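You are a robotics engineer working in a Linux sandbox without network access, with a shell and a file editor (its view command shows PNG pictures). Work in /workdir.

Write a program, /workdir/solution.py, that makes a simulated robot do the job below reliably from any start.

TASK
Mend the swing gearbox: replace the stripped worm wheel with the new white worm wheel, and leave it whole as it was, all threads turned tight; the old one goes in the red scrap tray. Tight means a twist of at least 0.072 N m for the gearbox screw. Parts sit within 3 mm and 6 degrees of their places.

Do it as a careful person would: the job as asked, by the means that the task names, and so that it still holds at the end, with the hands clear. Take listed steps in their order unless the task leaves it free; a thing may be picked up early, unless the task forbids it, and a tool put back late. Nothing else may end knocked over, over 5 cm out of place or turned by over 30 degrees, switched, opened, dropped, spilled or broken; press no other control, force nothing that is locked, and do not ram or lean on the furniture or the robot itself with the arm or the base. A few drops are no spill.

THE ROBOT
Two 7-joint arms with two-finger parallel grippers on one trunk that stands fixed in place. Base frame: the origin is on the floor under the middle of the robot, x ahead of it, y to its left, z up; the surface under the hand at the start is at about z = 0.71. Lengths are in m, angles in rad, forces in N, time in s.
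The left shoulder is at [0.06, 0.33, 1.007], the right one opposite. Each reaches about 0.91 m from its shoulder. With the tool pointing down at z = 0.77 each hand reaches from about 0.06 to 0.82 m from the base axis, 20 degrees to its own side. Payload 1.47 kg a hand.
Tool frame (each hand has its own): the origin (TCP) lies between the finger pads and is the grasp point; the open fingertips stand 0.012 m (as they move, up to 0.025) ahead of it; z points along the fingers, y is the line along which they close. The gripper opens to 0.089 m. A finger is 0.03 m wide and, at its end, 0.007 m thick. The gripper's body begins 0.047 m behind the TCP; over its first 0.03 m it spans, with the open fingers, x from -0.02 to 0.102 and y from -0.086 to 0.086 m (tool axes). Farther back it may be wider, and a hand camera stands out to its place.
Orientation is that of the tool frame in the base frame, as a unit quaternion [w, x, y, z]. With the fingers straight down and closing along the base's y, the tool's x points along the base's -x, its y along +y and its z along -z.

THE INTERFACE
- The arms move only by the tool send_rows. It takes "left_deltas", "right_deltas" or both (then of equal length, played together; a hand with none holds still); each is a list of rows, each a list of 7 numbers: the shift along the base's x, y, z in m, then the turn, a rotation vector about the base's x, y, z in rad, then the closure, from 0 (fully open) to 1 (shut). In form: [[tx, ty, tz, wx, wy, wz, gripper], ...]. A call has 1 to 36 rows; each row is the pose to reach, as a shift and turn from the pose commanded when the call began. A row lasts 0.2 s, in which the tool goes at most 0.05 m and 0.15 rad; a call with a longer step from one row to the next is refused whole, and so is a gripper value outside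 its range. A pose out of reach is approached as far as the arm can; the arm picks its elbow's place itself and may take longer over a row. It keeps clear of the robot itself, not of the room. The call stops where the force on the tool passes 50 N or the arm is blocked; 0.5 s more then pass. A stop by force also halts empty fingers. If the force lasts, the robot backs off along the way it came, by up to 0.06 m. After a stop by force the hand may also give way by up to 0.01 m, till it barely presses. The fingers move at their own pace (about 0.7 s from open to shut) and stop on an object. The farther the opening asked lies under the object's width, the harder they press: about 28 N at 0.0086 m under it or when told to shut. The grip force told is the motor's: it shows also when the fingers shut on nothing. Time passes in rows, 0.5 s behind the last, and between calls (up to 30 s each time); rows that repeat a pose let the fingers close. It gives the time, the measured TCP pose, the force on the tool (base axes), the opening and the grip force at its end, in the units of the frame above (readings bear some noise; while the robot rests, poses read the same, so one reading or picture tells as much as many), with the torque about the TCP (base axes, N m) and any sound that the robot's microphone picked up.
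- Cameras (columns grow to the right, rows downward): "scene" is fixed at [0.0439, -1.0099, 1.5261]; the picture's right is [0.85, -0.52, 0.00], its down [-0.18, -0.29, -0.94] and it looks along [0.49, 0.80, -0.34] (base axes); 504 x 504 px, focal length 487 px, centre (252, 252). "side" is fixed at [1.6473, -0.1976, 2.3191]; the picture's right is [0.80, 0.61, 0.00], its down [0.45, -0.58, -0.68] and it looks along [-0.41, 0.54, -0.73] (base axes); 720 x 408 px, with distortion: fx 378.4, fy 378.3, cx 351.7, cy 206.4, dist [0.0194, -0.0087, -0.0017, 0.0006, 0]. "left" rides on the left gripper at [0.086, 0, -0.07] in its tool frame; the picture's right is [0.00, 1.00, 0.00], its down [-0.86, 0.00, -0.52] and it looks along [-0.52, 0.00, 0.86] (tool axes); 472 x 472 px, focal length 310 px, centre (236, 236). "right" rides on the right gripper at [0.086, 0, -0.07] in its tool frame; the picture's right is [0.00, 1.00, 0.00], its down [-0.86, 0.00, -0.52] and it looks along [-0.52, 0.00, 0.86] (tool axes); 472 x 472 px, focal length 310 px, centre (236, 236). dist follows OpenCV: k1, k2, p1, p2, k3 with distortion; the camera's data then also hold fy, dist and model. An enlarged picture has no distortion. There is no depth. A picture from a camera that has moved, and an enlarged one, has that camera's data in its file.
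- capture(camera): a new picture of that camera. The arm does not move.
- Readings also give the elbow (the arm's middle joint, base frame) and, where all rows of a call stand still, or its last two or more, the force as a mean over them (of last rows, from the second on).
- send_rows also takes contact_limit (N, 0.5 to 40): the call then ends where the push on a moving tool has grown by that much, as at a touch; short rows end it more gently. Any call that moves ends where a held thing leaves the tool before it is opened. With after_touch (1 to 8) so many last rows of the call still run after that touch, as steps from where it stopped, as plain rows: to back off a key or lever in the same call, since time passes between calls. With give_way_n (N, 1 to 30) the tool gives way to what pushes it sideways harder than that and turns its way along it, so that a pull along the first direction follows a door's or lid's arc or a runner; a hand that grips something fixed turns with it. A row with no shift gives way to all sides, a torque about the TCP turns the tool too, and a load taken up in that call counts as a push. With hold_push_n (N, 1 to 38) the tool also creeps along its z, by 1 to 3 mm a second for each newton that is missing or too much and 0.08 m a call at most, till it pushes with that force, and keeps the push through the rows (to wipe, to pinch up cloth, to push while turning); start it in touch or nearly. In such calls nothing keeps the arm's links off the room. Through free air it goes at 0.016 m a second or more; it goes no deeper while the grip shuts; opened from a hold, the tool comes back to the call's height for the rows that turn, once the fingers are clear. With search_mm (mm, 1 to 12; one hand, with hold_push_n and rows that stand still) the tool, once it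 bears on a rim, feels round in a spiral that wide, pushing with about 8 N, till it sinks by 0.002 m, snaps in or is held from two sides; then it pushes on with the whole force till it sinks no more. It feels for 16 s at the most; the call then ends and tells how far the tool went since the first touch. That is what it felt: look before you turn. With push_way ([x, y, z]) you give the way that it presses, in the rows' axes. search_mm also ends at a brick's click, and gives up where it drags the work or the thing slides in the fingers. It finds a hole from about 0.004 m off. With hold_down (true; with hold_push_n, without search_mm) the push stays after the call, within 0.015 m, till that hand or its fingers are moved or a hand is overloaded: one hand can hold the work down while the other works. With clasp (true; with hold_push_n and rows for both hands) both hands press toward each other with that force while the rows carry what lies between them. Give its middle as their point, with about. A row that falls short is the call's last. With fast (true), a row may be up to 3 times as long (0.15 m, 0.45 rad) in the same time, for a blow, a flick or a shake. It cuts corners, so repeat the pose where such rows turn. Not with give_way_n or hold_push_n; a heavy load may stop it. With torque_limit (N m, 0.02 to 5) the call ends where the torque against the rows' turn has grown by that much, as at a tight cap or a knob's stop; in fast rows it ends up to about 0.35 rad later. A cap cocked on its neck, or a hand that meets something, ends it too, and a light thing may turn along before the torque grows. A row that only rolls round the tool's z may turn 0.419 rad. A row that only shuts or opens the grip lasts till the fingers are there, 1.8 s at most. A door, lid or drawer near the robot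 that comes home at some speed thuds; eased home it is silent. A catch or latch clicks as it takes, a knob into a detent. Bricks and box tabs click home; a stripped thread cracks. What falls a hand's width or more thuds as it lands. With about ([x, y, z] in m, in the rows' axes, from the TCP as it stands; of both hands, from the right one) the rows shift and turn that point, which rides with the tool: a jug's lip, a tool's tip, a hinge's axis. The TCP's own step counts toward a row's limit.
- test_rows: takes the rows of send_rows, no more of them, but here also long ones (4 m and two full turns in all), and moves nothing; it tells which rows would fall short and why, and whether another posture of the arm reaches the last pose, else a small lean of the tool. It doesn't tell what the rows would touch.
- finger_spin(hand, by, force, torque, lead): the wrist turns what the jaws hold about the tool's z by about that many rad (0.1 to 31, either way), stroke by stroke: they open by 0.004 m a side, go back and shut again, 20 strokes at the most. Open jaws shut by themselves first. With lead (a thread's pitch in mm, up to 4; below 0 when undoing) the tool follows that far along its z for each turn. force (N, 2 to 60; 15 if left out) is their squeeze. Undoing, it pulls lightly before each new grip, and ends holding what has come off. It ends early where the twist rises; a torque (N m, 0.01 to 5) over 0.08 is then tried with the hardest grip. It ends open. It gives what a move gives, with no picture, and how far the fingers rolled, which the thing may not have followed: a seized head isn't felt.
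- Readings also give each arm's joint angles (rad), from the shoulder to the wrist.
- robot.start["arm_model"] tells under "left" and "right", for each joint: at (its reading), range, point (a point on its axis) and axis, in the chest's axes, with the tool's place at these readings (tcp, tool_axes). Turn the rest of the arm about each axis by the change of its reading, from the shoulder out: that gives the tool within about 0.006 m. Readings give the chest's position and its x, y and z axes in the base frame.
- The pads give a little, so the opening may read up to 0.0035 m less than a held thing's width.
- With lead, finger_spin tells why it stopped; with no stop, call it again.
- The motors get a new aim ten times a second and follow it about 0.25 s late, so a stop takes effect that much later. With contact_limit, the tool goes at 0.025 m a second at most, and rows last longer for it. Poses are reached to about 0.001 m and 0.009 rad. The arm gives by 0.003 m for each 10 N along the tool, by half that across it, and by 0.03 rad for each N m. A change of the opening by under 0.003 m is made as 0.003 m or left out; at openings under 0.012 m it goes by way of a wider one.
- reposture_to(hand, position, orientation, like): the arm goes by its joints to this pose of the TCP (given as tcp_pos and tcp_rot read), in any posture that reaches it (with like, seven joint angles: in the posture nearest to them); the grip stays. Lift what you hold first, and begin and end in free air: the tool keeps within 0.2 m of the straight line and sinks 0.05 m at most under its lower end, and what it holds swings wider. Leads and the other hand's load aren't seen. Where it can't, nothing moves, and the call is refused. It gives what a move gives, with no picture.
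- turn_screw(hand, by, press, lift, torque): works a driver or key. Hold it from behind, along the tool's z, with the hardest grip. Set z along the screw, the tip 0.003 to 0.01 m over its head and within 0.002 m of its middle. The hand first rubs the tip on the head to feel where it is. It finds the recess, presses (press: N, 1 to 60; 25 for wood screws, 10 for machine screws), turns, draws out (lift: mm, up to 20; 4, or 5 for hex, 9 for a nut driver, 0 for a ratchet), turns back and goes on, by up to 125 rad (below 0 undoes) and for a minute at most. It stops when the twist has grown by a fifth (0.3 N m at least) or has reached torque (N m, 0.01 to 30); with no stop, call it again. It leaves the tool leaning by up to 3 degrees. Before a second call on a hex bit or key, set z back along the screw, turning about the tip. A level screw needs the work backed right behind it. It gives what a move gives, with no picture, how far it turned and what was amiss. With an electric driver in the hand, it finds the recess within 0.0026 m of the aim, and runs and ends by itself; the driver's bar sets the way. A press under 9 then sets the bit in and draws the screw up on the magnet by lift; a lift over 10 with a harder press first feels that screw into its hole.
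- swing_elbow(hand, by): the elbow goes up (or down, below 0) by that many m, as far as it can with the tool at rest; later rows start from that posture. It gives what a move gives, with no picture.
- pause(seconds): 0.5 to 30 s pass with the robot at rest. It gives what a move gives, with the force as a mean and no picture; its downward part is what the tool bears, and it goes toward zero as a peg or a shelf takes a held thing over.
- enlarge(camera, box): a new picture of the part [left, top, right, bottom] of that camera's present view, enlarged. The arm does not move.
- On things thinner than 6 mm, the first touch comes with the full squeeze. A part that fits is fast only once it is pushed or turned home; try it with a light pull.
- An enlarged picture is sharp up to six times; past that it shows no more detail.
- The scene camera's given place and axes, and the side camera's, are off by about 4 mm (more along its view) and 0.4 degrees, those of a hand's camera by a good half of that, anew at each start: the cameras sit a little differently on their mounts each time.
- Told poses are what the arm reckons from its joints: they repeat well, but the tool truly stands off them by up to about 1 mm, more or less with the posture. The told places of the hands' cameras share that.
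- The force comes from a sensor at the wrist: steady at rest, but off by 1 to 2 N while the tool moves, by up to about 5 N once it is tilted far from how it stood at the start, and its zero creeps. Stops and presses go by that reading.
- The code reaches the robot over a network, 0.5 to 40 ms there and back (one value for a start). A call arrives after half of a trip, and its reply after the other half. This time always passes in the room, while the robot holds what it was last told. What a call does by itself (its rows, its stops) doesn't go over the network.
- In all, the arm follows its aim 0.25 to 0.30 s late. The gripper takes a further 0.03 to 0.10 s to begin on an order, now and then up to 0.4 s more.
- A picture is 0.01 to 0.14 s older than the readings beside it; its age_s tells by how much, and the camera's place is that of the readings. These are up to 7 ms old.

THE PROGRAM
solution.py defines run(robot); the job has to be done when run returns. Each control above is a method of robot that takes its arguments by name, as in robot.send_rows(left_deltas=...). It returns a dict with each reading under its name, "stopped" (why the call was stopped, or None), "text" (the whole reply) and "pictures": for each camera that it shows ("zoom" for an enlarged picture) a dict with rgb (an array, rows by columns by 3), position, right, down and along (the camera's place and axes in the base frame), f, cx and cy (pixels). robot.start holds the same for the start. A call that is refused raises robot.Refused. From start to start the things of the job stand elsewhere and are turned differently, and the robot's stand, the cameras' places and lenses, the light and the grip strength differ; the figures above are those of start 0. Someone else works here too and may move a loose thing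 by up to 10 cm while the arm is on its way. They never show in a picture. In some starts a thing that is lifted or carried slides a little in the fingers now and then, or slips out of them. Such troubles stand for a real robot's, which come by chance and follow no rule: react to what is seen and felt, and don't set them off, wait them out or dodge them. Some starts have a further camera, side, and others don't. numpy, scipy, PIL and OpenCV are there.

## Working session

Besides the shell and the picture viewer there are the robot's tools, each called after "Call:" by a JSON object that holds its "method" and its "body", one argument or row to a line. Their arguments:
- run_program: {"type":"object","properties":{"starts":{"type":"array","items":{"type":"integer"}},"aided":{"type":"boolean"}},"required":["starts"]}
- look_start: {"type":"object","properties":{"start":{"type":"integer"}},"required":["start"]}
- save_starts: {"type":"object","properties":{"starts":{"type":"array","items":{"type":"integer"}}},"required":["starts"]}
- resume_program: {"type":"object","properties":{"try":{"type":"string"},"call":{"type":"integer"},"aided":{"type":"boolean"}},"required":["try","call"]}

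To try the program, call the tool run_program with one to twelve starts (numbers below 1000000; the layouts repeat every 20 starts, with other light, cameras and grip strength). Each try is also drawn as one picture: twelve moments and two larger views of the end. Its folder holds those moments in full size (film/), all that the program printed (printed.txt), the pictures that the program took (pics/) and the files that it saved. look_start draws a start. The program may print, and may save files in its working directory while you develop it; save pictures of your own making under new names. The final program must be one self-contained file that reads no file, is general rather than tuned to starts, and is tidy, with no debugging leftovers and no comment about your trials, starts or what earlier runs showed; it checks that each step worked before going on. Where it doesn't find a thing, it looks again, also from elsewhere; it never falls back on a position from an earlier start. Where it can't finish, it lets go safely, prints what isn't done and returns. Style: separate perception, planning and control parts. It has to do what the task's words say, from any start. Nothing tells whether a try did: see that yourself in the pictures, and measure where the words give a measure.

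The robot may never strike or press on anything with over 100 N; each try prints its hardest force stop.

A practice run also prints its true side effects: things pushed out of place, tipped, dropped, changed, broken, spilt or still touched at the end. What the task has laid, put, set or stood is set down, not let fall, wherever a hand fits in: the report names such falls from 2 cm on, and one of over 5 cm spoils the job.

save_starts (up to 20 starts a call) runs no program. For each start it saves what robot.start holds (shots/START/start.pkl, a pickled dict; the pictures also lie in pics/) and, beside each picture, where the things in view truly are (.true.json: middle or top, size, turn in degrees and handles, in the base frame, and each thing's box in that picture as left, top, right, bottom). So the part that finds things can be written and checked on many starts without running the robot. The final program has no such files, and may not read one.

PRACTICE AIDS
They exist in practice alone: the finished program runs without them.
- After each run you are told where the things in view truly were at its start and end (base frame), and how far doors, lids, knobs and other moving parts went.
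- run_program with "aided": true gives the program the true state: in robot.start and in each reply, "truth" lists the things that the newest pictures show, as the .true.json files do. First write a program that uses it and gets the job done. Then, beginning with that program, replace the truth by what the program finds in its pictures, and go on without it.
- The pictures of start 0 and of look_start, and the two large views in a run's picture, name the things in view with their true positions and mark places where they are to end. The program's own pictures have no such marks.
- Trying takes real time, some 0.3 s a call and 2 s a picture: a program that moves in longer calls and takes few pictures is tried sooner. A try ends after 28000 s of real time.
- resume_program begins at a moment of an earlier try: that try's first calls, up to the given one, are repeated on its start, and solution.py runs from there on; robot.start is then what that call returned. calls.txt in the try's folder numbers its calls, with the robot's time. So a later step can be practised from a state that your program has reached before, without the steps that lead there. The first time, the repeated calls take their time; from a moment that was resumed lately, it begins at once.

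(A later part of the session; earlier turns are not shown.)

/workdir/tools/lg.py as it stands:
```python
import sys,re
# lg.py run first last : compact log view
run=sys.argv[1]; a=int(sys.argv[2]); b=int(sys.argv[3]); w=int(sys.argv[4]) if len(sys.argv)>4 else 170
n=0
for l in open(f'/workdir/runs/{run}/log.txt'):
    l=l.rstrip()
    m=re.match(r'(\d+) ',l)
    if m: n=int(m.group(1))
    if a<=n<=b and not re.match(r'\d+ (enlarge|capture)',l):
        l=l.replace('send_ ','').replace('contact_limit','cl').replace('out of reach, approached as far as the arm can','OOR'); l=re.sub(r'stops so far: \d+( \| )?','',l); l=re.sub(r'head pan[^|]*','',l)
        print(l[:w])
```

```bash
cd /workdir && python tools/lg.py 037_start177 78 160 190
```

```text
78 133 r 0.3712 -0.0164 0.803 h3.044 F -2.9 1.2 0.2 Tz 0.0 o 0.0087 J -0.3 -0.6 -1.81 n=16
79 139 r 0.3713 -0.0165 0.8034 h3.042 F -2.8 1.0 0.1 Tz -0.01 o 0.0087 J -0.3 -0.6 -1.83 n=24
80 145 r 0.3713 -0.0164 0.8027 h3.048 F -2.6 1.3 0.0 Tz 0.01 o 0.0087 J -0.3 -0.6 -1.83 n=24
81 151 r 0.3713 -0.0164 0.8031 h3.046 F -2.6 0.7 0.1 Tz 0.0 o 0.0087 J -0.3 -0.6 -1.84 n=24
82 157 r 0.3715 -0.0165 0.8035 h3.046 F -3.0 1.2 -0.1 Tz 0.01 o 0.0087 J -0.3 -0.6 -1.84 n=24
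83 164 r 0.3715 -0.0165 0.8025 h3.044 F -2.3 1.8 0.0 Tz 0.0 o 0.0087 J -0.3 -0.6 -1.84 n=24
84 170 r 0.3712 -0.0165 0.8027 h3.046 F -2.7 1.2 -0.1 Tz -0.01 o 0.0087 J -0.3 -0.6 -1.85 n=24
85 176 r 0.3717 -0.0165 0.803 h3.040 F -0.2 -0.2 -0.2 Tz 0.0 o 0.0087 J -0.3 -0.6 -1.85 n=24
86 182 r 0.372 -0.017 0.8035 h3.040 F -0.5 0.0 0.1 Tz 0.0 o 0.0087 J -0.3 -0.5 -1.87 n=24
87 188 r 0.3718 -0.0167 0.8029 h3.042 F 0.2 0.7 0.0 Tz -0.03 o 0.0092 J -0.3 -0.5 -1.88 n=24
88 194 r 0.3718 -0.0167 0.8028 h3.042 F -0.9 -0.7 -0.2 Tz -0.03 o 0.0087 J -0.3 -0.5 -1.88 n=24
>> experiment>take_out>undo>spin>grip>stay
89 196 r 0.3718 -0.0167 0.8028 h3.040 F -0.5 -0.1 -0.3 Tz -0.01 o 0.0148 J -0.3 -0.5 -1.88 n=3
>> experiment>take_out>undo>spin
90 197 r 0.3714 -0.0173 0.8187 h3.040 F -0.4 -0.2 -0.1 Tz 0.0 o 0.0148 J -0.3 -0.5 -1.92 n=1
>> experiment>take_out>undo>spin>grip>stay
91 198 r 0.3714 -0.0172 0.8188 h3.040 F -0.4 -0.1 -0.1 Tz 0.0 o 0.0 J -0.3 -0.5 -1.92 n=3
>> experiment>take_out>undo>spin>touch
92 200 r 0.3724 -0.0162 0.8097 h3.040 F -0.2 -0.2 0.2 Tz 0.0 o 0.0 J -0.3 -0.5 -1.9 n=8 cl=2 stopped in row 5 (right hand): touch
>> experiment>take_out>undo>spin>rest>rise
93 201 r 0.3724 -0.0159 0.91 h3.042 F -0.4 -0.4 -0.5 Tz 0.0 o 0.0 J -0.6 0.1 -2.35 n=3
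>> experiment>take_out>undo>spin>rest
94 204 r 0.3303 -0.4199 1.0005 h1.172 F -0.3 -0.3 0.0 Tz 0.01 o 0.0 J -0.9 0.3 -1.83 n=14
95 207 repos r 0.33 -0.4204 0.9999 h-0.323 F 0.0 -0.1 -0.4 Tz 0.0 o 0.0 J -0.3 -0.0 0.0
## spin ((0, 1, 11), {0: 4.8, 1: 0.0, 2: 0.0})
>> experiment>take_out>sight>inspect>sight_gearbox>sight>travel
96 211 r 0.4251 -0.081 0.9148 h1.877 F -0.3 -0.2 0.0 Tz 0.01 o 0.0 J 0.5 0.0 -1.28 n=15
>> experiment>take_out>sight>inspect>sight_gearbox>sight
## truth screws [0.371, -0.016, 0.778] 0 [0.389, -0.074, 0.773] 0 [0.449, -0.055, 0.773] 0
## find_pattern [ 0.4108 -0.0357] 1.8782 sc [1.09 1.12 1.21] off [0.1 0.1 0. ]
>> experiment>take_out>pluck>travel
98 214 r 0.3716 -0.0158 0.8411 h-0.460 F -0.1 -0.4 -0.1 Tz 0.01 o 0.0148 J 0.5 -0.0 1.28 n=11
>> experiment>take_out>pluck>grasp[screw]
99 215 r 0.3721 -0.0168 0.8217 h-0.460 F -0.6 -0.2 -0.2 Tz 0.0 o 0.0148 J 0.5 -0.1 1.3 n=1
>> experiment>take_out>pluck>grasp>touch[screw]
100 217 r 0.3721 -0.0163 0.8039 h-0.460 F -0.3 -0.1 0.0 Tz 0.0 o 0.0148 J 0.5 -0.1 1.31 n=8 cl=4
>> experiment>take_out>pluck>grasp>grip>stay[screw]
101 218 r 0.372 -0.0165 0.8038 h-0.460 F -0.5 -0.8 -0.2 Tz 0.01 o 0.0087 J 0.5 -0.1 1.31 n=3
>> experiment>take_out>pluck>touch
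102 220 r 0.3721 -0.0163 0.8042 h-0.460 F -0.3 0.0 0.0 Tz 0.0 o 0.0087 J 0.5 -0.1 1.31 n=8 cl=3 stopped in row 3 (right hand): touch
>> experiment>take_out>pluck
103 220 r 0.372 -0.0165 0.8038 h-0.460 F -0.3 0.1 0.1 Tz 0.0 o 0.0087 J 0.5 -0.1 1.31 n=1
>> experiment>take_out>pluck>grip>stay
104 222 r 0.3719 -0.0165 0.8038 h-0.460 F -0.4 0.0 0.0 Tz 0.0 o 0.0148 J 0.5 -0.1 1.31 n=3
## TROUBLE a screw does not come out of its hole
>> experiment
## truth screws [0.371, -0.017, 0.778] 0 [0.389, -0.074, 0.773] 0 [0.449, -0.055, 0.773] 0
>> experiment>let_go>stay
107 223 l 0.3298 0.4504 1.0003 h0.417 F 0.6 0.9 0.4 Tz 0.0 o 0.0 J -0.4 -0.0 0.0 n=3
108 224 r 0.3719 -0.0165 0.8038 h-0.460 F -0.3 -0.1 0.0 Tz 0.0 o 0.0148 J 0.5 -0.1 1.31 n=3
>> experiment>let_go>rest>rise
109 225 l 0.3298 0.4504 1.0003 h0.417 F 0.2 0.9 0.4 Tz 0.01 o 0.0 J -0.4 -0.0 0.0 n=1
>> experiment>let_go>rest
110 226 l 0.3298 0.4504 1.0003 h0.417 F 0.4 0.8 0.3 Tz 0.0 o 0.0 J -0.4 -0.0 0.0 n=1
111 226 repos l 0.3298 0.4504 1.0003 h0.417 F 0.3 0.9 0.3 Tz 0.0 o 0.0 J -0.4 -0.0 0.0
>> experiment>let_go>rest>rise
112 228 r 0.3712 -0.0167 0.9103 h-0.460 F -0.4 -0.4 -0.3 Tz 0.0 o 0.0148 J 0.5 0.0 1.24 n=3
>> experiment>let_go>rest
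113 231 r 0.3308 -0.4195 0.9998 h-0.460 F -0.2 -0.1 0.0 Tz -0.01 o 0.0148 J 0.1 -0.2 0.37 n=11
114 233 repos r 0.3302 -0.4203 1.0002 h-0.323 F -0.4 0.1 -0.2 Tz 0.0 o 0.0148 J -0.3 -0.0 0.01
>> experiment>take_out>retrieve>is_in_hole>inspect>sight_gearbox>sight>travel
115 237 r 0.4252 -0.0808 0.9149 h1.882 F -0.1 -0.1 -0.2 Tz 0.0 o 0.0148 J 0.5 -0.0 -1.28 n=15
>> experiment>take_out>retrieve>is_in_hole>inspect>sight_gearbox>sight
## find_pattern [ 0.4106 -0.0358] 1.8833 sc [1.1 1.14 1.15] off [0.2 0.2 0.2]
>> experiment>take_out>undo>spin>sight>inspect>sight_gearbox>sight>travel
117 239 r 0.4252 -0.0809 0.9146 h1.879 F -0.2 0.0 -0.2 Tz 0.0 o 0.0148 J 0.5 -0.0 -1.28 n=3
>> experiment>take_out>undo>spin>sight>inspect>sight_gearbox>sight
## truth brass clutch collar [0.41, -0.036, 0.795] -73.0 0
## find_pattern [ 0.4105 -0.0359] 1.8817 sc [1.06 1.13 1.17] off [0.2 0.1 0.2]
>> experiment>take_out>undo>spin>travel
119 242 r 0.372 -0.0168 0.8192 h-0.454 F -0.3 0.3 -0.1 Tz -0.01 o 0.0148 J 0.5 -0.1 1.29 n=11
>> experiment>take_out>undo>spin>touch
120 244 r 0.3715 -0.0173 0.8019 h-0.452 F -0.4 0.1 0.7 Tz 0.01 o 0.0148 J 0.5 -0.1 1.3 n=8 cl=3 stopped in row 8 (right hand): touch
>> experiment>take_out>undo>spin
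121 245 r 0.3715 -0.0173 0.8019 h-0.452 F -0.4 0.0 0.5 Tz 0.0 o 0.0148 J 0.5 -0.1 1.3 n=1
122 249 r 0.3718 -0.0166 0.8034 h3.040 F -0.4 -0.1 0.1 Tz 0.0 o 0.0087 J 0.1 -0.3 -2.05 n=16
123 256 r 0.3719 -0.0165 0.8034 h3.040 F 0.0 -0.1 0.1 Tz -0.01 o 0.0087 J 0.1 -0.3 -2.06 n=24
124 262 r 0.3715 -0.0171 0.803 h3.042 F -0.8 0.1 0.1 Tz 0.01 o 0.0 J 0.1 -0.2 -2.07 n=24
>> experiment>take_out>undo>spin>grip>stay
125 263 r 0.3714 -0.0171 0.8029 h3.040 F -0.2 0.1 -0.1 Tz 0.0 o 0.0148 J 0.1 -0.2 -2.08 n=3
>> experiment>take_out>undo>spin
126 264 r 0.3713 -0.0171 0.8191 h3.040 F -0.2 0.2 0.1 Tz 0.0 o 0.0148 J 0.1 -0.2 -2.11 n=1
>> experiment>take_out>undo>spin>grip>stay
127 266 r 0.3713 -0.0171 0.8191 h3.040 F -0.1 0.1 -0.2 Tz 0.0 o 0.0 J 0.1 -0.2 -2.11 n=3
>> experiment>take_out>undo>spin>touch
128 268 r 0.3714 -0.0165 0.8071 h3.040 F -0.4 0.0 0.0 Tz 0.0 o 0.0 J 0.1 -0.2 -2.08 n=8 cl=2
>> experiment>take_out>undo>spin>rest>rise
129 269 r 0.3715 -0.0169 0.9102 h3.040 F -0.2 0.1 -0.1 Tz 0.0 o 0.0 J 0.0 0.0 -2.27 n=3
>> experiment>take_out>undo>spin>rest
130 272 r 0.3297 -0.4209 0.9999 h1.172 F -0.7 -0.1 -0.3 Tz 0.0 o 0.0 J -0.6 0.1 -1.64 n=14
131 275 repos r 0.3298 -0.4196 1.0004 h-0.323 F -0.4 0.0 0.1 Tz 0.01 o 0.0 J -0.3 -0.0 0.01
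## spin ((0, 1, 3), {1: 0.0, 2: 0.0, 0: 2.2})
>> experiment>take_out>undo>spin>sight>inspect>sight_gearbox>sight>travel
132 278 r 0.4254 -0.0816 0.9142 h1.887 F -0.2 0.0 -0.1 Tz 0.0 o 0.0 J 0.5 0.0 -1.29 n=15
>> experiment>take_out>undo>spin>sight>inspect>sight_gearbox>sight
## truth pedestal fan motor [0.398, 0.014, 0.766] -74.0 0
## truth brass clutch collar [0.412, -0.033, 0.795] -73.0 0
## truth black gearbox cover [0.412, -0.033, 0.788] -74.0 0
## truth screws [0.266, -0.091, 0.713] 77 [0.391, -0.071, 0.773] 0 [0.45, -0.053, 0.773] 0
## find_pattern [ 0.4127 -0.0333] 1.8601 sc [0.4 1.13 1.16] off [0.7 0.1 0. ]
## TROUBLE a screw is not in its hole
>> experiment
>> experiment>let_go>stay
136 280 l 0.3298 0.4503 1.0002 h0.419 F 0.2 0.2 0.2 Tz -0.01 o 0.0 J -0.4 -0.0 0.01 n=3
137 282 r 0.425 -0.0824 0.9141 h1.885 F -0.5 0.0 -0.3 Tz 0.0 o 0.0 J 0.5 0.0 -1.29 n=3
>> experiment>let_go>rest>rise
138 282 l 0.3298 0.4503 1.0002 h0.419 F 0.2 0.0 0.3 Tz 0.0 o 0.0 J -0.4 -0.0 0.01 n=1
>> experiment>let_go>rest
139 283 l 0.3298 0.4503 1.0002 h0.419 F 0.1 0.2 0.3 Tz 0.0 o 0.0 J -0.4 -0.0 0.01 n=1
140 284 repos l 0.3298 0.4503 1.0002 h0.419 F 0.2 0.2 0.2 Tz -0.01 o 0.0 J -0.4 -0.0 0.01
>> experiment>let_go>rest>rise
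141 285 r 0.425 -0.0824 0.9141 h1.885 F -0.4 0.1 -0.3 Tz 0.0 o 0.0 J 0.5 0.0 -1.29 n=1
>> experiment>let_go>rest
142 288 r 0.3305 -0.4197 1.0005 h1.181 F -0.3 -0.1 0.0 Tz 0.0 o 0.0 J 0.0 -0.2 -1.32 n=10
143 290 repos r 0.3305 -0.4195 1.0005 h-0.323 F -0.3 -0.1 0.0 Tz 0.0 o 0.0 J -0.3 -0.0 0.01
>> experiment>take_out>retrieve>is_in_hole>inspect>sight_gearbox>sight>travel
144 295 r 0.4258 -0.08 0.9139 h1.862 F -0.3 0.0 -0.2 Tz 0.0 o 0.0 J 0.5 0.0 -1.27 n=15
>> experiment>take_out>retrieve>is_in_hole>inspect>sight_gearbox>sight
## find_pattern [ 0.4124 -0.0339] 1.8596 sc [0.42 1.13 1.16] off [1. 0.1 0. ]
>> experiment>take_out>retrieve>is_in_hole>inspect_rack>sight>travel
146 300 r 0.6101 -0.2888 0.88 h-1.568 F -0.2 0.2 0.1 Tz 0.01 o 0.0 J 0.2 0.0 1.62 n=15
>> experiment>take_out>retrieve>is_in_hole>inspect_rack>sight
## find_pattern [ 0.6102 -0.34 ] -1.5694 sc [0.54 2.06 2.01] off [2.4 0.1 0.1]
>> experiment>take_out>retrieve>is_in_hole>inspect_rack>sight>travel
148 302 r 0.5696 -0.3111 0.8811 h-0.571 F -0.5 0.2 0.1 Tz 0.01 o 0.0 J 0.0 -0.0 0.61 n=7
>> experiment>take_out>retrieve>is_in_hole>inspect_rack>sight
## find_pattern [ 0.611 -0.3407] -1.5744 sc [0.51 2.1 2.09] off [1.8 0.1 0.1]
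>> experiment>take_out>retrieve>seize_fallen>locate_fallen>travel[screw]
150 305 r 0.3264 -0.0029 0.8822 h-0.212 F -0.3 -0.2 0.1 Tz 0.0 o 0.0 J 0.4 0.0 1.07 n=12
>> experiment>take_out>retrieve>seize_fallen>locate_fallen[screw]
>> experiment>take_out>retrieve>seize_fallen>locate_fallen>travel[screw]
152 308 r 0.3941 -0.0573 0.8832 h1.989 F -0.1 0.1 0.0 Tz 0.0 o 0.0 J 0.4 0.0 -1.31 n=10
>> experiment>take_out>retrieve>seize_fallen>locate_fallen[screw]
## find_lying Lying(middle=([ 0.3598, -0.0102, 0.7126]), tilt=(3.141592653589793), direction=(0.07407407407407406), score=0.44969281554222107)
>> experiment>take_out>retrieve>seize_fallen>locate_fallen>search_fallen>search>travel[screw]
154 312 r 0.3338 -0.0135 1.0298 h-3.140 F -0.4 -0.1 -0.4 Tz 0.0 o 0.0 J 0.6 0.1 -2.34 n=8
>> experiment>take_out>retrieve>seize_fallen>locate_fallen>search_fallen>search[screw]
## find_oddments [([ 0.4204, -0.0823, 0.7145]), ([ 0.4904, -0.0603, 0.7145]), ([0.3684, 0.0547, 0.7145]), ([ 0.4754, -0.0403, 0.7145]), ([0.4094, 0.1317, 0.7145]), ([0.5514, 0.0077, 0.7145])
>> experiment>take_out>retrieve>seize_fallen>locate_fallen>search_fallen>search>recognise[screw]
## find_lying Lying(middle=([0.3661, 0.0556, 0.7126]), tilt=(3.141592653589793), direction=(-0.07407407407407408), score=0.7909942865371704)
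## find_lying Lying(middle=([ 0.4695, -0.0406, 0.723 ]), tilt=(1.3439035240356338), direction=(5.934119456780721), score=0.591065526008606)
## find_lying Lying(middle=([0.4092, 0.1337, 0.715 ]), tilt=(1.3439035240356338), direction=(1.9568992142307993), score=0.7953975796699524)
## find_lying Lying(middle=([0.5498, 0.007 , 0.715 ]), tilt=(1.3439035240356338), direction=(1.7453292519943295), score=0.6016429662704468)
## find_lying Lying(middle=([ 0.4402, -0.0244, 0.723 ]), tilt=(1.3439035240356338), direction=(3.5276955410256963), score=0.5254729986190796)
```

```bash
cd /workdir && python tools/lg.py 037_start172 74 200 190
```

```text
74 128 r 0.579 -0.0719 0.8033 h-0.808 F 0.1 -0.5 0.9 Tz -0.01 o 0.0152 J 0.8 0.3 1.08 n=8 cl=3 stopped in row 8 (right hand): touch
>> experiment>take_out>undo>spin
75 129 r 0.5791 -0.0719 0.8033 h-0.808 F 0.2 -0.4 0.4 Tz 0.0 o 0.0152 J 0.8 0.3 1.08 n=1
76 133 r 0.5787 -0.0738 0.8027 h2.716 F 0.2 -3.3 -3.9 Tz 0.0 o 0.0088 J 0.2 -0.2 -2.13 n=16
77 140 r 0.5785 -0.0736 0.8028 h2.712 F -1.0 -3.2 -1.6 Tz -0.01 o 0.0088 J 0.2 -0.2 -2.11 n=24
78 147 r 0.5786 -0.0737 0.8029 h2.712 F -0.6 -4.0 -1.9 Tz -0.01 o 0.0088 J 0.2 -0.2 -2.12 n=24
79 154 r 0.5786 -0.0736 0.8031 h2.717 F -0.6 -4.3 -2.0 Tz 0.0 o 0.0088 J 0.2 -0.2 -2.12 n=24
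80 160 r 0.5785 -0.0737 0.8026 h2.714 F -0.4 -3.2 -4.1 Tz -0.01 o 0.0088 J 0.2 -0.2 -2.12 n=24
81 167 r 0.579 -0.0739 0.8026 h2.714 F 0.6 -3.1 -4.3 Tz -0.01 o 0.0088 J 0.2 -0.2 -2.12 n=24
82 174 r 0.5789 -0.074 0.8026 h2.710 F 0.8 -2.8 -4.5 Tz -0.01 o 0.0088 J 0.2 -0.2 -2.11 n=24
83 180 r 0.5788 -0.0735 0.8035 h2.716 F -1.4 -4.2 -1.3 Tz -0.01 o 0.0088 J 0.2 -0.2 -2.11 n=24
84 187 r 0.5792 -0.0732 0.8041 h2.716 F -1.4 -2.8 -0.5 Tz -0.02 o 0.0088 J 0.2 -0.2 -2.11 n=24
85 193 r 0.5792 -0.0732 0.804 h2.719 F -1.2 -2.5 -0.3 Tz -0.01 o 0.0088 J 0.2 -0.2 -2.11 n=24
86 199 r 0.5794 -0.0726 0.805 h2.714 F 0.8 -2.2 1.5 Tz -0.01 o 0.0088 J 0.2 -0.2 -2.1 n=24
>> experiment>take_out>undo>spin>grip>stay
87 200 r 0.5788 -0.0722 0.804 h2.714 F 0.5 -0.5 -0.4 Tz 0.0 o 0.0147 J 0.2 -0.2 -2.1 n=3
>> experiment>take_out>undo>spin
88 201 r 0.5791 -0.0721 0.8197 h2.716 F 0.1 -0.5 -0.5 Tz -0.01 o 0.0147 J 0.2 -0.2 -2.11 n=1
>> experiment>take_out>undo>spin>grip>stay
89 203 r 0.5792 -0.0721 0.8198 h2.714 F 0.3 -0.4 -0.5 Tz -0.01 o 0.0 J 0.2 -0.2 -2.11 n=3
>> experiment>take_out>undo>spin>touch
90 205 r 0.5788 -0.0722 0.8027 h2.706 F 0.1 -0.4 0.0 Tz -0.01 o 0.0 J 0.2 -0.2 -2.09 n=8 cl=2
>> experiment>take_out>undo>spin>rest>rise
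91 206 r 0.5776 -0.0724 0.9109 h2.706 F 0.5 -0.5 -0.2 Tz -0.02 o 0.0 J 0.2 -0.2 -2.13 n=3
>> experiment>take_out>undo>spin>rest
92 209 r 0.3298 -0.42 1.001 h1.177 F 0.1 -0.5 -0.1 Tz -0.01 o 0.0 J -0.3 -0.0 -1.49 n=11
93 212 repos r 0.33 -0.4201 1.0002 h-0.321 F 0.1 -0.3 -0.3 Tz -0.01 o 0.0 J -0.3 -0.0 0.0
## spin ((0, 1, 11), {0: 0.0, 1: 0.0, 2: 0.0})
>> experiment>take_out>undo>spin>sight>inspect>sight_gearbox>sight>travel
94 215 r 0.6066 -0.1514 0.9158 h1.531 F 0.2 -0.6 -0.2 Tz -0.01 o 0.0 J 0.2 -0.1 -1.17 n=14
>> experiment>take_out>undo>spin>sight>inspect>sight_gearbox>sight
## truth screws [0.423, -0.001, 0.713] 77 [0.575, -0.133, 0.773] 0 [0.637, -0.135, 0.773] 0
## find_pattern [ 0.608 -0.104] 1.5256 sc [0.42 1.14 1.16] off [0.5 0.2 0.2]
## TROUBLE a screw is not in its hole
>> experiment
## truth screws [0.575, -0.133, 0.773] 0 [0.637, -0.135, 0.773] 0
>> experiment>let_go>stay
98 217 l 0.3298 0.4497 1.0002 h0.419 F -0.2 -0.1 0.1 Tz -0.01 o 0.0 J -0.4 -0.0 0.01 n=3
99 218 r 0.6066 -0.1515 0.9155 h1.528 F 0.1 -0.5 -0.1 Tz -0.01 o 0.0 J 0.2 -0.1 -1.17 n=3
>> experiment>let_go>rest>rise
100 219 l 0.3298 0.4497 1.0001 h0.419 F -0.1 -0.2 0.2 Tz -0.01 o 0.0 J -0.4 -0.0 0.01 n=1
>> experiment>let_go>rest
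101 219 l 0.3298 0.4497 1.0001 h0.419 F -0.2 -0.1 0.2 Tz -0.01 o 0.0 J -0.4 -0.0 0.01 n=1
102 220 repos l 0.3298 0.4497 1.0001 h0.419 F -0.2 0.0 0.1 Tz -0.01 o 0.0 J -0.4 -0.0 0.01
>> experiment>let_go>rest>rise
103 221 r 0.6066 -0.1515 0.9155 h1.528 F 0.0 -0.5 -0.2 Tz -0.01 o 0.0 J 0.2 -0.1 -1.17 n=1
>> experiment>let_go>rest
104 224 r 0.3308 -0.4201 1.0011 h1.179 F 0.1 -0.4 -0.3 Tz -0.01 o 0.0 J -0.1 -0.1 -1.4 n=10
105 227 repos r 0.3312 -0.4194 1.0001 h-0.321 F 0.3 -0.7 -0.3 Tz 0.0 o 0.0 J -0.3 -0.0 0.01
>> experiment>take_out>retrieve>is_in_hole>inspect>sight_gearbox>sight>travel
106 231 r 0.6043 -0.1531 0.9157 h1.523 F 0.3 -0.6 -0.2 Tz -0.01 o 0.0 J 0.2 -0.1 -1.17 n=14
>> experiment>take_out>retrieve>is_in_hole>inspect>sight_gearbox>sight
## find_pattern [ 0.608 -0.1036] 1.5254 sc [0.4 1.12 1.13] off [1.1 0.1 0.1]
>> experiment>take_out>retrieve>is_in_hole>inspect_rack>sight>travel
108 235 r 0.6541 -0.2966 0.8812 h-1.582 F 0.3 -0.4 -0.5 Tz -0.01 o 0.0 J 0.3 0.2 1.52 n=13
>> experiment>take_out>retrieve>is_in_hole>inspect_rack>sight
## find_pattern [ 0.6555 -0.3464] -1.5718 sc [0.49 2.07 2.03] off [2.5 0.1 0. ]
>> experiment>take_out>retrieve>is_in_hole>inspect_rack>sight>travel
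110 237 r 0.6138 -0.3177 0.8808 h-0.587 F 0.3 -0.2 -0.2 Tz -0.02 o 0.0 J 0.2 0.1 0.56 n=7
>> experiment>take_out>retrieve>is_in_hole>inspect_rack>sight
## find_pattern [ 0.6556 -0.3466] -1.5827 sc [0.49 2.04 1.98] off [1.9 0.1 0.1]
>> experiment>take_out>retrieve>seize_fallen>locate_fallen>travel[screw]
112 240 r 0.537 -0.0473 0.885 h-0.538 F 0.3 -0.2 -0.1 Tz 0.0 o 0.0 J 0.5 0.0 1.07 n=10
>> experiment>take_out>retrieve>seize_fallen>locate_fallen[screw]
>> experiment>take_out>retrieve>seize_fallen>locate_fallen>travel[screw]
114 243 r 0.5825 -0.1199 0.8831 h1.661 F 0.5 -0.7 -0.2 Tz 0.0 o 0.0 J 0.2 -0.1 -1.22 n=10
>> experiment>take_out>retrieve>seize_fallen>locate_fallen[screw]
## find_lying Lying(middle=([ 0.5678, -0.0679, 0.7126]), tilt=(3.141592653589793), direction=(-0.07407407407407408), score=0.4098678231239319)
>> experiment>take_out>retrieve>seize_fallen>locate_fallen>search_fallen>search>travel[screw]
116 248 r 0.5388 -0.0726 1.0298 h2.945 F 0.2 -0.5 -0.1 Tz -0.01 o 0.0 J 0.1 -0.1 -2.38 n=8
>> experiment>take_out>retrieve>seize_fallen>locate_fallen>search_fallen>search[screw]
## truth screws [0.423, -0.001, 0.713] 77 [0.575, -0.133, 0.773] 0 [0.637, -0.135, 0.773] 0
## find_oddments [([ 0.6733, -0.1496, 0.7145]), ([ 0.5993, -0.1466, 0.7145]), ([ 0.6653, -0.1206, 0.7145]), ([ 0.7713, -0.0786, 0.7145]), ([ 0.5943, -0.0066, 0.7145]), ([ 0.7453, -0.0836, 0.
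>> experiment>take_out>retrieve>seize_fallen>locate_fallen>search_fallen>search>recognise[screw]
## find_lying Lying(middle=([ 0.6644, -0.1195, 0.715 ]), tilt=(1.3439035240356338), direction=(5.971156493817758), score=0.754513680934906)
## find_lying Lying(middle=([ 0.5925, -0.0046, 0.7126]), tilt=(3.141592653589793), direction=(0.1111111111111111), score=0.8002361059188843)
## find_lying Lying(middle=([ 0.7353, -0.125 , 0.715 ]), tilt=(1.3439035240356338), direction=(4.363323129985824), score=0.5847598314285278)
## find_lying Lying(middle=([ 0.4272, -0.0054, 0.7126]), tilt=(3.141592653589793), direction=(0.1111111111111111), score=0.8437483310699463)
## find_lying Lying(middle=([ 0.6387, -0.0999, 0.715 ]), tilt=(1.3439035240356338), direction=(1.1846934393589936), score=0.5223156213760376)
## find_lying Lying(middle=([0.5701, 0.1222, 0.715 ]), tilt=(1.3439035240356338), direction=(1.7082922149572926), score=0.9144067764282227)
>> experiment>take_out>retrieve>seize_fallen>locate_fallen>travel[screw]
124 255 r 0.5239 0.1351 0.8832 h-0.275 F 0.2 -0.6 -0.4 Tz 0.0 o 0.0 J 0.7 -0.1 1.11 n=15
>> experiment>take_out>retrieve>seize_fallen>locate_fallen[screw]
>> experiment>take_out>retrieve>seize_fallen>locate_fallen>travel[screw]
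126 258 r 0.5865 0.0774 0.8832 h1.923 F 0.2 -0.4 -0.2 Tz -0.01 o 0.0 J 0.4 -0.4 -1.09 n=10
>> experiment>take_out>retrieve>seize_fallen>locate_fallen[screw]
## find_lying Lying(middle=([0.5787, 0.1303, 0.715 ]), tilt=(1.3439035240356338), direction=(4.812847831510048), score=0.3790658414363861)
>> experiment>take_out>retrieve>seize_fallen>locate_fallen>search_fallen>search>travel[screw]
128 261 r 0.5292 0.1216 1.032 h-3.138 F -0.2 -0.7 0.2 Tz -0.02 o 0.0 J 0.5 -0.5 -2.2 n=8
>> experiment>take_out>retrieve>seize_fallen>locate_fallen>search_fallen>search[screw]
## find_oddments [([0.6601, 0.0302, 0.7145]), ([0.5691, 0.1102, 0.7145]), ([0.5651, 0.1702, 0.7145]), ([ 0.4261, -0.0038, 0.7145]), ([0.7511, 0.0132, 0.7145]), ([ 0.6251, -0.0088, 0.7145]), 
>> experiment>take_out>retrieve>seize_fallen>locate_fallen>search_fallen>search>recognise[screw]
## find_lying Lying(middle=([0.659 , 0.0183, 0.715 ]), tilt=(1.3439035240356338), direction=(4.537856055185257), score=0.8654025793075562)
## find_lying Lying(middle=([0.5709, 0.1077, 0.715 ]), tilt=(1.3439035240356338), direction=(4.71238898038469), score=0.9565114378929138)
## find_lying Lying(middle=([0.5656, 0.1729, 0.715 ]), tilt=(1.3439035240356338), direction=(1.7082922149572926), score=0.9241513013839722)
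## find_lying Lying(middle=([ 0.4266, -0.0036, 0.715 ]), tilt=(1.3439035240356338), direction=(5.484594755256496), score=1.2980575561523438)
## find_lying Lying(middle=([ 0.6386, -0.0133, 0.723 ]), tilt=(1.3439035240356338), direction=(4.50081901814822), score=0.7936062216758728)
## find_lying Lying(middle=([0.7251, 0.1528, 0.715 ]), tilt=(1.3439035240356338), direction=(1.7082922149572926), score=0.6634621024131775)
>> experiment>take_out>retrieve>seize_fallen>locate_fallen>travel[screw]
136 268 r 0.3795 0.0096 0.8826 h-0.275 F 0.5 -0.5 -0.2 Tz 0.01 o 0.0 J 0.5 -0.0 1.12 n=15
>> experiment>take_out>retrieve>seize_fallen>locate_fallen[screw]
>> experiment>take_out>retrieve>seize_fallen>locate_fallen>travel[screw]
138 270 r 0.4442 -0.0488 0.8842 h1.923 F 0.0 -1.1 0.1 Tz -0.02 o 0.0 J 0.3 -0.0 -1.26 n=10
>> experiment>take_out>retrieve>seize_fallen>locate_fallen[screw]
## find_lying Lying(middle=([ 0.4263, -0.0043, 0.715 ]), tilt=(1.3439035240356338), direction=(5.484594755256496), score=0.7809599041938782)
>> experiment>take_out>retrieve>seize_fallen>seize>travel[screw]
140 274 r 0.4338 -0.0119 0.7704 h-0.795 F 0.3 -0.4 0.2 Tz 0.0 o 0.0179 J 0.5 -0.1 1.59 n=13
>> experiment>take_out>retrieve>seize_fallen>seize>touch[screw]
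141 279 r 0.4342 -0.0124 0.736 h-0.795 F 0.4 -0.8 -0.1 Tz -0.01 o 0.0179 J 0.5 -0.2 1.61 n=24 cl=2
>> experiment>take_out>retrieve>seize_fallen>seize>grip>stay[screw]
142 281 r 0.4341 -0.0124 0.7361 h-0.795 F 0.4 -0.7 -0.1 Tz 0.0 o 0.0088 J 0.5 -0.2 1.61 n=3
>> experiment>take_out>retrieve>seize_fallen>seize>rise[screw]
143 282 r 0.4337 -0.0123 0.766 h-0.795 F 0.3 -0.3 0.0 Tz -0.01 o 0.0088 J 0.5 -0.1 1.59 n=4
>> experiment>take_out>retrieve>lean_way>can_follow
144 test_rows r every row is in reach
>> experiment>take_out>retrieve>lean_over>travel
145 286 r 0.5187 -0.0429 0.9116 h-0.130 F 0.3 -0.4 0.1 Tz -0.01 o 0.0 J 0.4 -0.1 0.74 n=22 heard: thud | stopped in row 14 (right hand): the held thing left the tool; the commanded pose is n
## TROUBLE what the right hand held has slipped from it
>> experiment
## truth screws [0.339, -0.092, 0.713] 77 [0.575, -0.133, 0.773] 0
>> experiment>let_go>stay
148 287 l 0.3298 0.4498 1.0001 h0.419 F -0.5 0.0 0.3 Tz 0.0 o 0.0 J -0.4 -0.0 0.01 n=3
149 288 r 0.5187 -0.043 0.9115 h-0.132 F 0.3 -0.4 -0.1 Tz -0.01 o 0.0 J 0.4 -0.1 0.74 n=3
>> experiment>let_go>rest>rise
150 289 l 0.3298 0.4498 1.0001 h0.419 F -0.5 0.1 0.2 Tz 0.0 o 0.0 J -0.4 -0.0 0.01 n=1
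>> experiment>let_go>rest
151 290 l 0.3298 0.4498 1.0001 h0.419 F -0.6 0.2 0.2 Tz 0.0 o 0.0 J -0.4 -0.0 0.01 n=1
152 290 repos l 0.3298 0.4498 1.0001 h0.419 F -0.4 0.0 0.3 Tz 0.0 o 0.0 J -0.4 -0.0 0.01
>> experiment>let_go>rest>rise
153 291 r 0.5187 -0.043 0.9115 h-0.132 F 0.3 -0.5 -0.1 Tz -0.01 o 0.0 J 0.4 -0.1 0.74 n=1
>> experiment>let_go>rest
154 294 r 0.3295 -0.4201 1.0008 h-0.128 F 0.6 0.2 -0.3 Tz -0.01 o 0.0 J -0.0 -0.2 -0.04 n=11
155 295 repos r 0.3309 -0.4201 0.9992 h-0.323 F 0.2 -0.5 -0.3 Tz 0.0 o 0.0 J -0.3 -0.0 0.01
>> experiment>take_out>retrieve>is_in_hole>inspect>sight_gearbox>sight>travel
156 298 r 0.6047 -0.1511 0.9162 h1.531 F 0.6 -0.8 0.1 Tz -0.02 o 0.0 J 0.2 -0.1 -1.17 n=14
>> experiment>take_out>retrieve>is_in_hole>inspect>sight_gearbox>sight
## truth screws [0.339, -0.092, 0.713] 77 [0.575, -0.133, 0.773] 0 [0.637, -0.135, 0.773] 0
## find_pattern [ 0.6081 -0.1039] 1.5217 sc [0.41 1.17 1.17] off [0.6 0.1 0.1]
>> experiment>take_out>retrieve>is_in_hole>inspect_rack>sight>travel
158 303 r 0.6547 -0.2948 0.8823 h-1.582 F 0.6 -0.6 -0.2 Tz -0.01 o 0.0 J 0.3 0.2 1.52 n=13
>> experiment>take_out>retrieve>is_in_hole>inspect_rack>sight
## truth screws [0.339, -0.092, 0.713] 77 [0.575, -0.133, 0.773] 0
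## find_pattern [ 0.6555 -0.3464] -1.5718 sc [0.48 2.05 2.07] off [2.2 0. 0. ]
>> experiment>take_out>retrieve>is_in_hole>inspect_rack>sight>travel
160 305 r 0.6143 -0.3166 0.8818 h-0.588 F 0.3 -0.5 -0.2 Tz -0.01 o 0.0 J 0.2 0.1 0.56 n=7
>> experiment>take_out>retrieve>is_in_hole>inspect_rack>sight
## find_pattern [ 0.6556 -0.3464] -1.5827 sc [0.49 2.04 2. ] off [1.9 0.1 0.1]
>> experiment>take_out>retrieve>seize_fallen>locate_fallen>travel[screw]
162 309 r 0.4749 -0.0233 0.8832 h-0.440 F 0.4 -0.5 -0.2 Tz -0.01 o 0.0 J 0.6 -0.0 1.09 n=11
>> experiment>take_out>retrieve>seize_fallen>locate_fallen[screw]
>> experiment>take_out>retrieve>seize_fallen>locate_fallen>travel[screw]
164 312 r 0.528 -0.0912 0.8839 h1.759 F 0.1 -0.8 0.3 Tz 0.01 o 0.0 J 0.3 -0.1 -1.23 n=10
>> experiment>take_out>retrieve>seize_fallen>locate_fallen[screw]
## find_lying Lying(middle=([ 0.5048, -0.0353, 0.715 ]), tilt=(1.3439035240356338), direction=(4.749426017421727), score=0.16069836914539337)
>> experiment>take_out>retrieve>seize_fallen>locate_fallen>search_fallen>search>travel[screw]
166 315 r 0.4786 -0.0435 1.0311 h3.050 F 0.7 -0.5 -0.1 Tz 0.0 o 0.0 J 0.2 -0.0 -2.42 n=8
>> experiment>take_out>retrieve>seize_fallen>locate_fallen>search_fallen>search[screw]
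## truth screws [0.575, -0.133, 0.773] 0 [0.637, -0.135, 0.773] 0
## find_oddments [([ 0.6857, -0.154 , 0.7145]), ([ 0.6107, -0.15 , 0.7145]), ([ 0.7127, -0.086 , 0.7145]), ([ 0.5957, -0.007 , 0.7145]), ([ 0.7137, -0.024 , 0.7145]), ([0.6677, 0.053 , 0.714
>> experiment>take_out>retrieve>seize_fallen>locate_fallen>search_fallen>search>recognise[screw]
## find_lying Lying(middle=([ 0.7127, -0.0867, 0.715 ]), tilt=(1.3439035240356338), direction=(1.7823662890313665), score=0.6470880508422852)
## find_lying Lying(middle=([ 0.589 , -0.0059, 0.723 ]), tilt=(1.3439035240356338), direction=(3.353162615826263), score=0.5656872391700745)
## find_lying Lying(middle=([ 0.7157, -0.0235, 0.7126]), tilt=(3.141592653589793), direction=(-0.03703703703703704), score=0.8638559579849243)
## find_lying Lying(middle=([0.6684, 0.0429, 0.715 ]), tilt=(1.3439035240356338), direction=(4.537856055185257), score=0.8119882345199585)
## find_lying Lying(middle=([0.5703, 0.1199, 0.715 ]), tilt=(1.3439035240356338), direction=(1.7823662890313665), score=0.6219208240509033)
## find_lying Lying(middle=([ 0.6861, -0.1265, 0.715 ]), tilt=(1.3439035240356338), direction=(5.934119456780721), score=0.5752646923065186)
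>> experiment>take_out>retrieve>seize_fallen>locate_fallen>travel[screw]
174 322 r 0.6727 0.0007 0.8829 h-0.563 F 0.5 -0.2 -0.2 Tz -0.01 o 0.0 J 0.5 -0.1 1.08 n=15
>> experiment>take_out>retrieve>seize_fallen>locate_fallen[screw]
>> experiment>take_out>retrieve>seize_fallen>locate_fallen>travel[screw]
176 325 r 0.7091 -0.0749 0.8843 h1.640 F 0.4 -0.5 -0.1 Tz 0.0 o 0.0 J 0.2 -0.3 -1.16 n=10
>> experiment>take_out>retrieve>seize_fallen>locate_fallen[screw]
## truth orange side cutters [1.092, -0.126, 0.717] -142.0 0
## find_lying Lying(middle=([ 0.7227, -0.0132, 0.715 ]), tilt=(1.3439035240356338), direction=(1.4333004386325006), score=0.5120137929916382)
>> experiment>take_out>retrieve>seize_fallen>locate_fallen>search_fallen>search>travel[screw]
178 329 r 0.6427 -0.0405 1.0314 h2.913 F 0.4 -0.7 0.0 Tz -0.01 o 0.0 J 0.2 -0.4 -2.31 n=8
>> experiment>take_out>retrieve>seize_fallen>locate_fallen>search_fallen>search[screw]
## find_oddments [([ 0.5787, -0.1535, 0.7145]), ([ 0.6527, -0.1565, 0.7145]), ([0.7817, 0.0935, 0.7145]), ([0.6437, 0.0514, 0.7145]), ([ 0.8407, -0.1005, 0.7145]), ([ 0.6697, -0.0395, 0.7145
>> experiment>take_out>retrieve>seize_fallen>locate_fallen>search_fallen>search>recognise[screw]
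## find_lying Lying(middle=([0.6426, 0.0528, 0.715 ]), tilt=(1.3439035240356338), direction=(1.5707963267948966), score=0.8410815000534058)
## find_lying Lying(middle=([ 0.658 , -0.0389, 0.723 ]), tilt=(1.3439035240356338), direction=(4.611930129259331), score=0.9061489701271057)
## find_lying Lying(middle=([ 0.6221, -0.1277, 0.715 ]), tilt=(1.3439035240356338), direction=(0.6610946637606947), score=0.6299338936805725)
## find_lying Lying(middle=([ 0.5884, -0.006 , 0.7206]), tilt=(3.141592653589793), direction=(-0.07407407407407408), score=0.8693369626998901)
## find_lying Lying(middle=([ 0.6069, -0.1088, 0.723 ]), tilt=(1.3439035240356338), direction=(1.1212716252706716), score=0.6527430415153503)
>> experiment>take_out>retrieve>seize_fallen>locate_fallen>travel[screw]
185 336 r 0.6172 -0.0143 0.8837 h-0.547 F 0.6 -0.5 0.3 Tz 0.0 o 0.0 J 0.4 -0.1 1.09 n=14
>> experiment>take_out>retrieve>seize_fallen>locate_fallen[screw]
>> experiment>take_out>retrieve>seize_fallen>locate_fallen>travel[screw]
187 339 r 0.6622 -0.0865 0.8841 h1.649 F 0.7 -0.4 0.5 Tz -0.01 o 0.0 J 0.1 -0.3 -1.1 n=10
>> experiment>take_out>retrieve>seize_fallen>locate_fallen[screw]
## find_lying Lying(middle=([ 0.649 , -0.0319, 0.715 ]), tilt=(1.3439035240356338), direction=(4.71238898038469), score=0.46227627992630005)
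>> experiment>take_out>retrieve>seize_fallen>locate_fallen>search_fallen>search>travel[screw]
189 342 r 0.6177 -0.0385 1.0311 h2.935 F 0.3 -0.4 -0.1 Tz -0.01 o 0.0 J 0.1 -0.4 -2.27 n=8
>> experiment>take_out>retrieve>seize_fallen>locate_fallen>search_fallen>search[screw]
## find_oddments [([ 0.583 , -0.1529, 0.7145]), ([ 0.657 , -0.1559, 0.7145]), ([ 0.634 , -0.1329, 0.7145]), ([0.787 , 0.0941, 0.7145]), ([0.647 , 0.0511, 0.7145]), ([ 0.674 , -0.0399, 0.7145
>> experiment>take_out>retrieve>seize_fallen>locate_fallen>search_fallen>search>recognise[screw]
## find_lying Lying(middle=([ 0.6282, -0.1277, 0.715 ]), tilt=(1.3439035240356338), direction=(2.406423915755024), score=0.6762338876724243)
## find_lying Lying(middle=([0.6459, 0.0527, 0.715 ]), tilt=(1.3439035240356338), direction=(1.6078333638319335), score=0.7791669368743896)
## find_lying Lying(middle=([ 0.6612, -0.0387, 0.723 ]), tilt=(1.3439035240356338), direction=(4.574893092222294), score=0.9469396471977234)
## find_lying Lying(middle=([ 0.5883, -0.006 , 0.7206]), tilt=(3.141592653589793), direction=(0.1111111111111111), score=0.8459955453872681)
## find_lying Lying(middle=([ 0.6163, -0.1054, 0.723 ]), tilt=(1.3439035240356338), direction=(3.141592653589793), score=0.5741258263587952)
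## find_lying Lying(middle=([0.6666, 0.0263, 0.715 ]), tilt=(1.3439035240356338), direction=(1.6448704008689705), score=0.8346784710884094)
## TROUBLE the screw is not to be seen from close by
>> experiment
>> experiment>let_go>stay
199 348 l 0.3298 0.4498 1.0001 h0.419 F -0.6 -0.1 0.3 Tz 0.0 o 0.0 J -0.4 -0.0 0.01 n=3
200 349 r 0.6179 -0.0388 1.0307 h2.933 F 0.5 -0.6 0.1 Tz -0.01 o 0.0 J 0.1 -0.4 -2.26 n=3
>> experiment>let_go>rest>rise
```

```bash
cd /workdir && ls runs | tr '\n' ' '; echo; grep -H -E "screw (is not in|does not come)" runs/*/printed.txt | cut -c1-170 | head -40; grep -h "## spin ((., 1" runs/03[0-7]*/log.txt | sed -E 's/## spin \(\(([0-9]), 1, ([0-9]+)\).*\1: ([0-9.]+).*/\2 \3/' | sort | uniq -c
```

```text
002_start0 003_start0 004_start0 005_start0 006_start0 007_start0 008_start0 009_start0 010_start0 011_start0 012_start0 013_start0 013_start1 013_start2 013_start3 014_start0 015_start0 016_start1 016_start17 016_start18 016_start8 017_start1 017_start17 017_start18 017_start8 018_start0 019_start0 019_start3 019_start7 020_start100 020_start101 020_start102 020_start103 020_start104 020_start105 020_start106 020_start107 021_start100 021_start101 021_start102 021_start103 021_start104 021_start105 021_start106 021_start108 021_start109 021_start110 021_start111 021_start112 022_start103 023_start101 023_start106 023_start108 023_start110 023_start111 023_start113 023_start117 023_start118 024_start106 025_start120 025_start121 025_start122 025_start123 025_start125 025_start126 025_start131 025_start132 025_start133 025_start137 025_start138 025_start139 026_start120 027_start120 028_start120 028_start122 028_start131 028_start132 029_start132 030_start122 030_start132 030_start140 030_start141 030_start143 030_start144 030_start145 030_start146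 030_start147 030_start148 030_start149 030_start150 031_start140 032_start140 033_start147 033_start148 033_start151 033_start152 033_start153 033_start154 033_start155 033_start156 033_start157 033_start158 033_start159 033_start161 034_start162 034_start163 034_start164 034_start165 034_start166 034_start167 034_start168 034_start169 035_start132 036_start143 037_start171 037_start172 037_start177 037_start178 037_start181 037_start183 
runs/035_start132/printed.txt:call 929 take_out>undo>put_down>lay>rise: a screw does not come loose
runs/037_start172/printed.txt:call 95 experiment>take_out>undo>spin>sight>inspect>sight_gearbox>sight: a screw is not in its hole
runs/037_start177/printed.txt:call 104 experiment>take_out>pluck>grip>stay: a screw does not come out of its hole
runs/037_start177/printed.txt:call 133 experiment>take_out>undo>spin>sight>inspect>sight_gearbox>sight: a screw is not in its hole
runs/037_start177/printed.txt:call 209 experiment>take_out>pluck>grip>stay: a screw does not come out of its hole
runs/037_start177/printed.txt:call 245 experiment>take_out>pluck>grip>stay: a screw does not come out of its hole
runs/037_start177/printed.txt:call 281 experiment>take_out>pluck>grip>stay: a screw does not come out of its hole
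runs/037_start181/printed.txt:call 606 experiment>lose>pluck>grip>stay[collar]: a screw does not come out of its hole
runs/037_start181/printed.txt:call 627 experiment>lose>pluck>grip>stay[collar]: a screw does not come out of its hole
runs/037_start183/printed.txt:call 596 experiment>lose>pluck>grip>stay[collar]: a screw does not come out of its hole
runs/037_start183/printed.txt:call 617 experiment>lose>pluck>grip>stay[collar]: a screw does not come out of its hole
      1 10 5.0
      1 11 0.0
      1 11 0.9
      1 11 4.3
      1 11 4.4
      4 11 4.5
      7 11 4.6
     16 11 4.7
     26 11 4.8
     24 11 4.9
     29 11 5.0
      1 3 2.2
      1 3 3.4
      2 3 3.8
      1 3 4.0
      1 3 4.1
      2 3 4.7
      1 3 4.8
      1 3 5.0
      1 4 3.7
      1 4 3.9
      1 4 4.0
      2 4 4.1
      1 5 3.6
```

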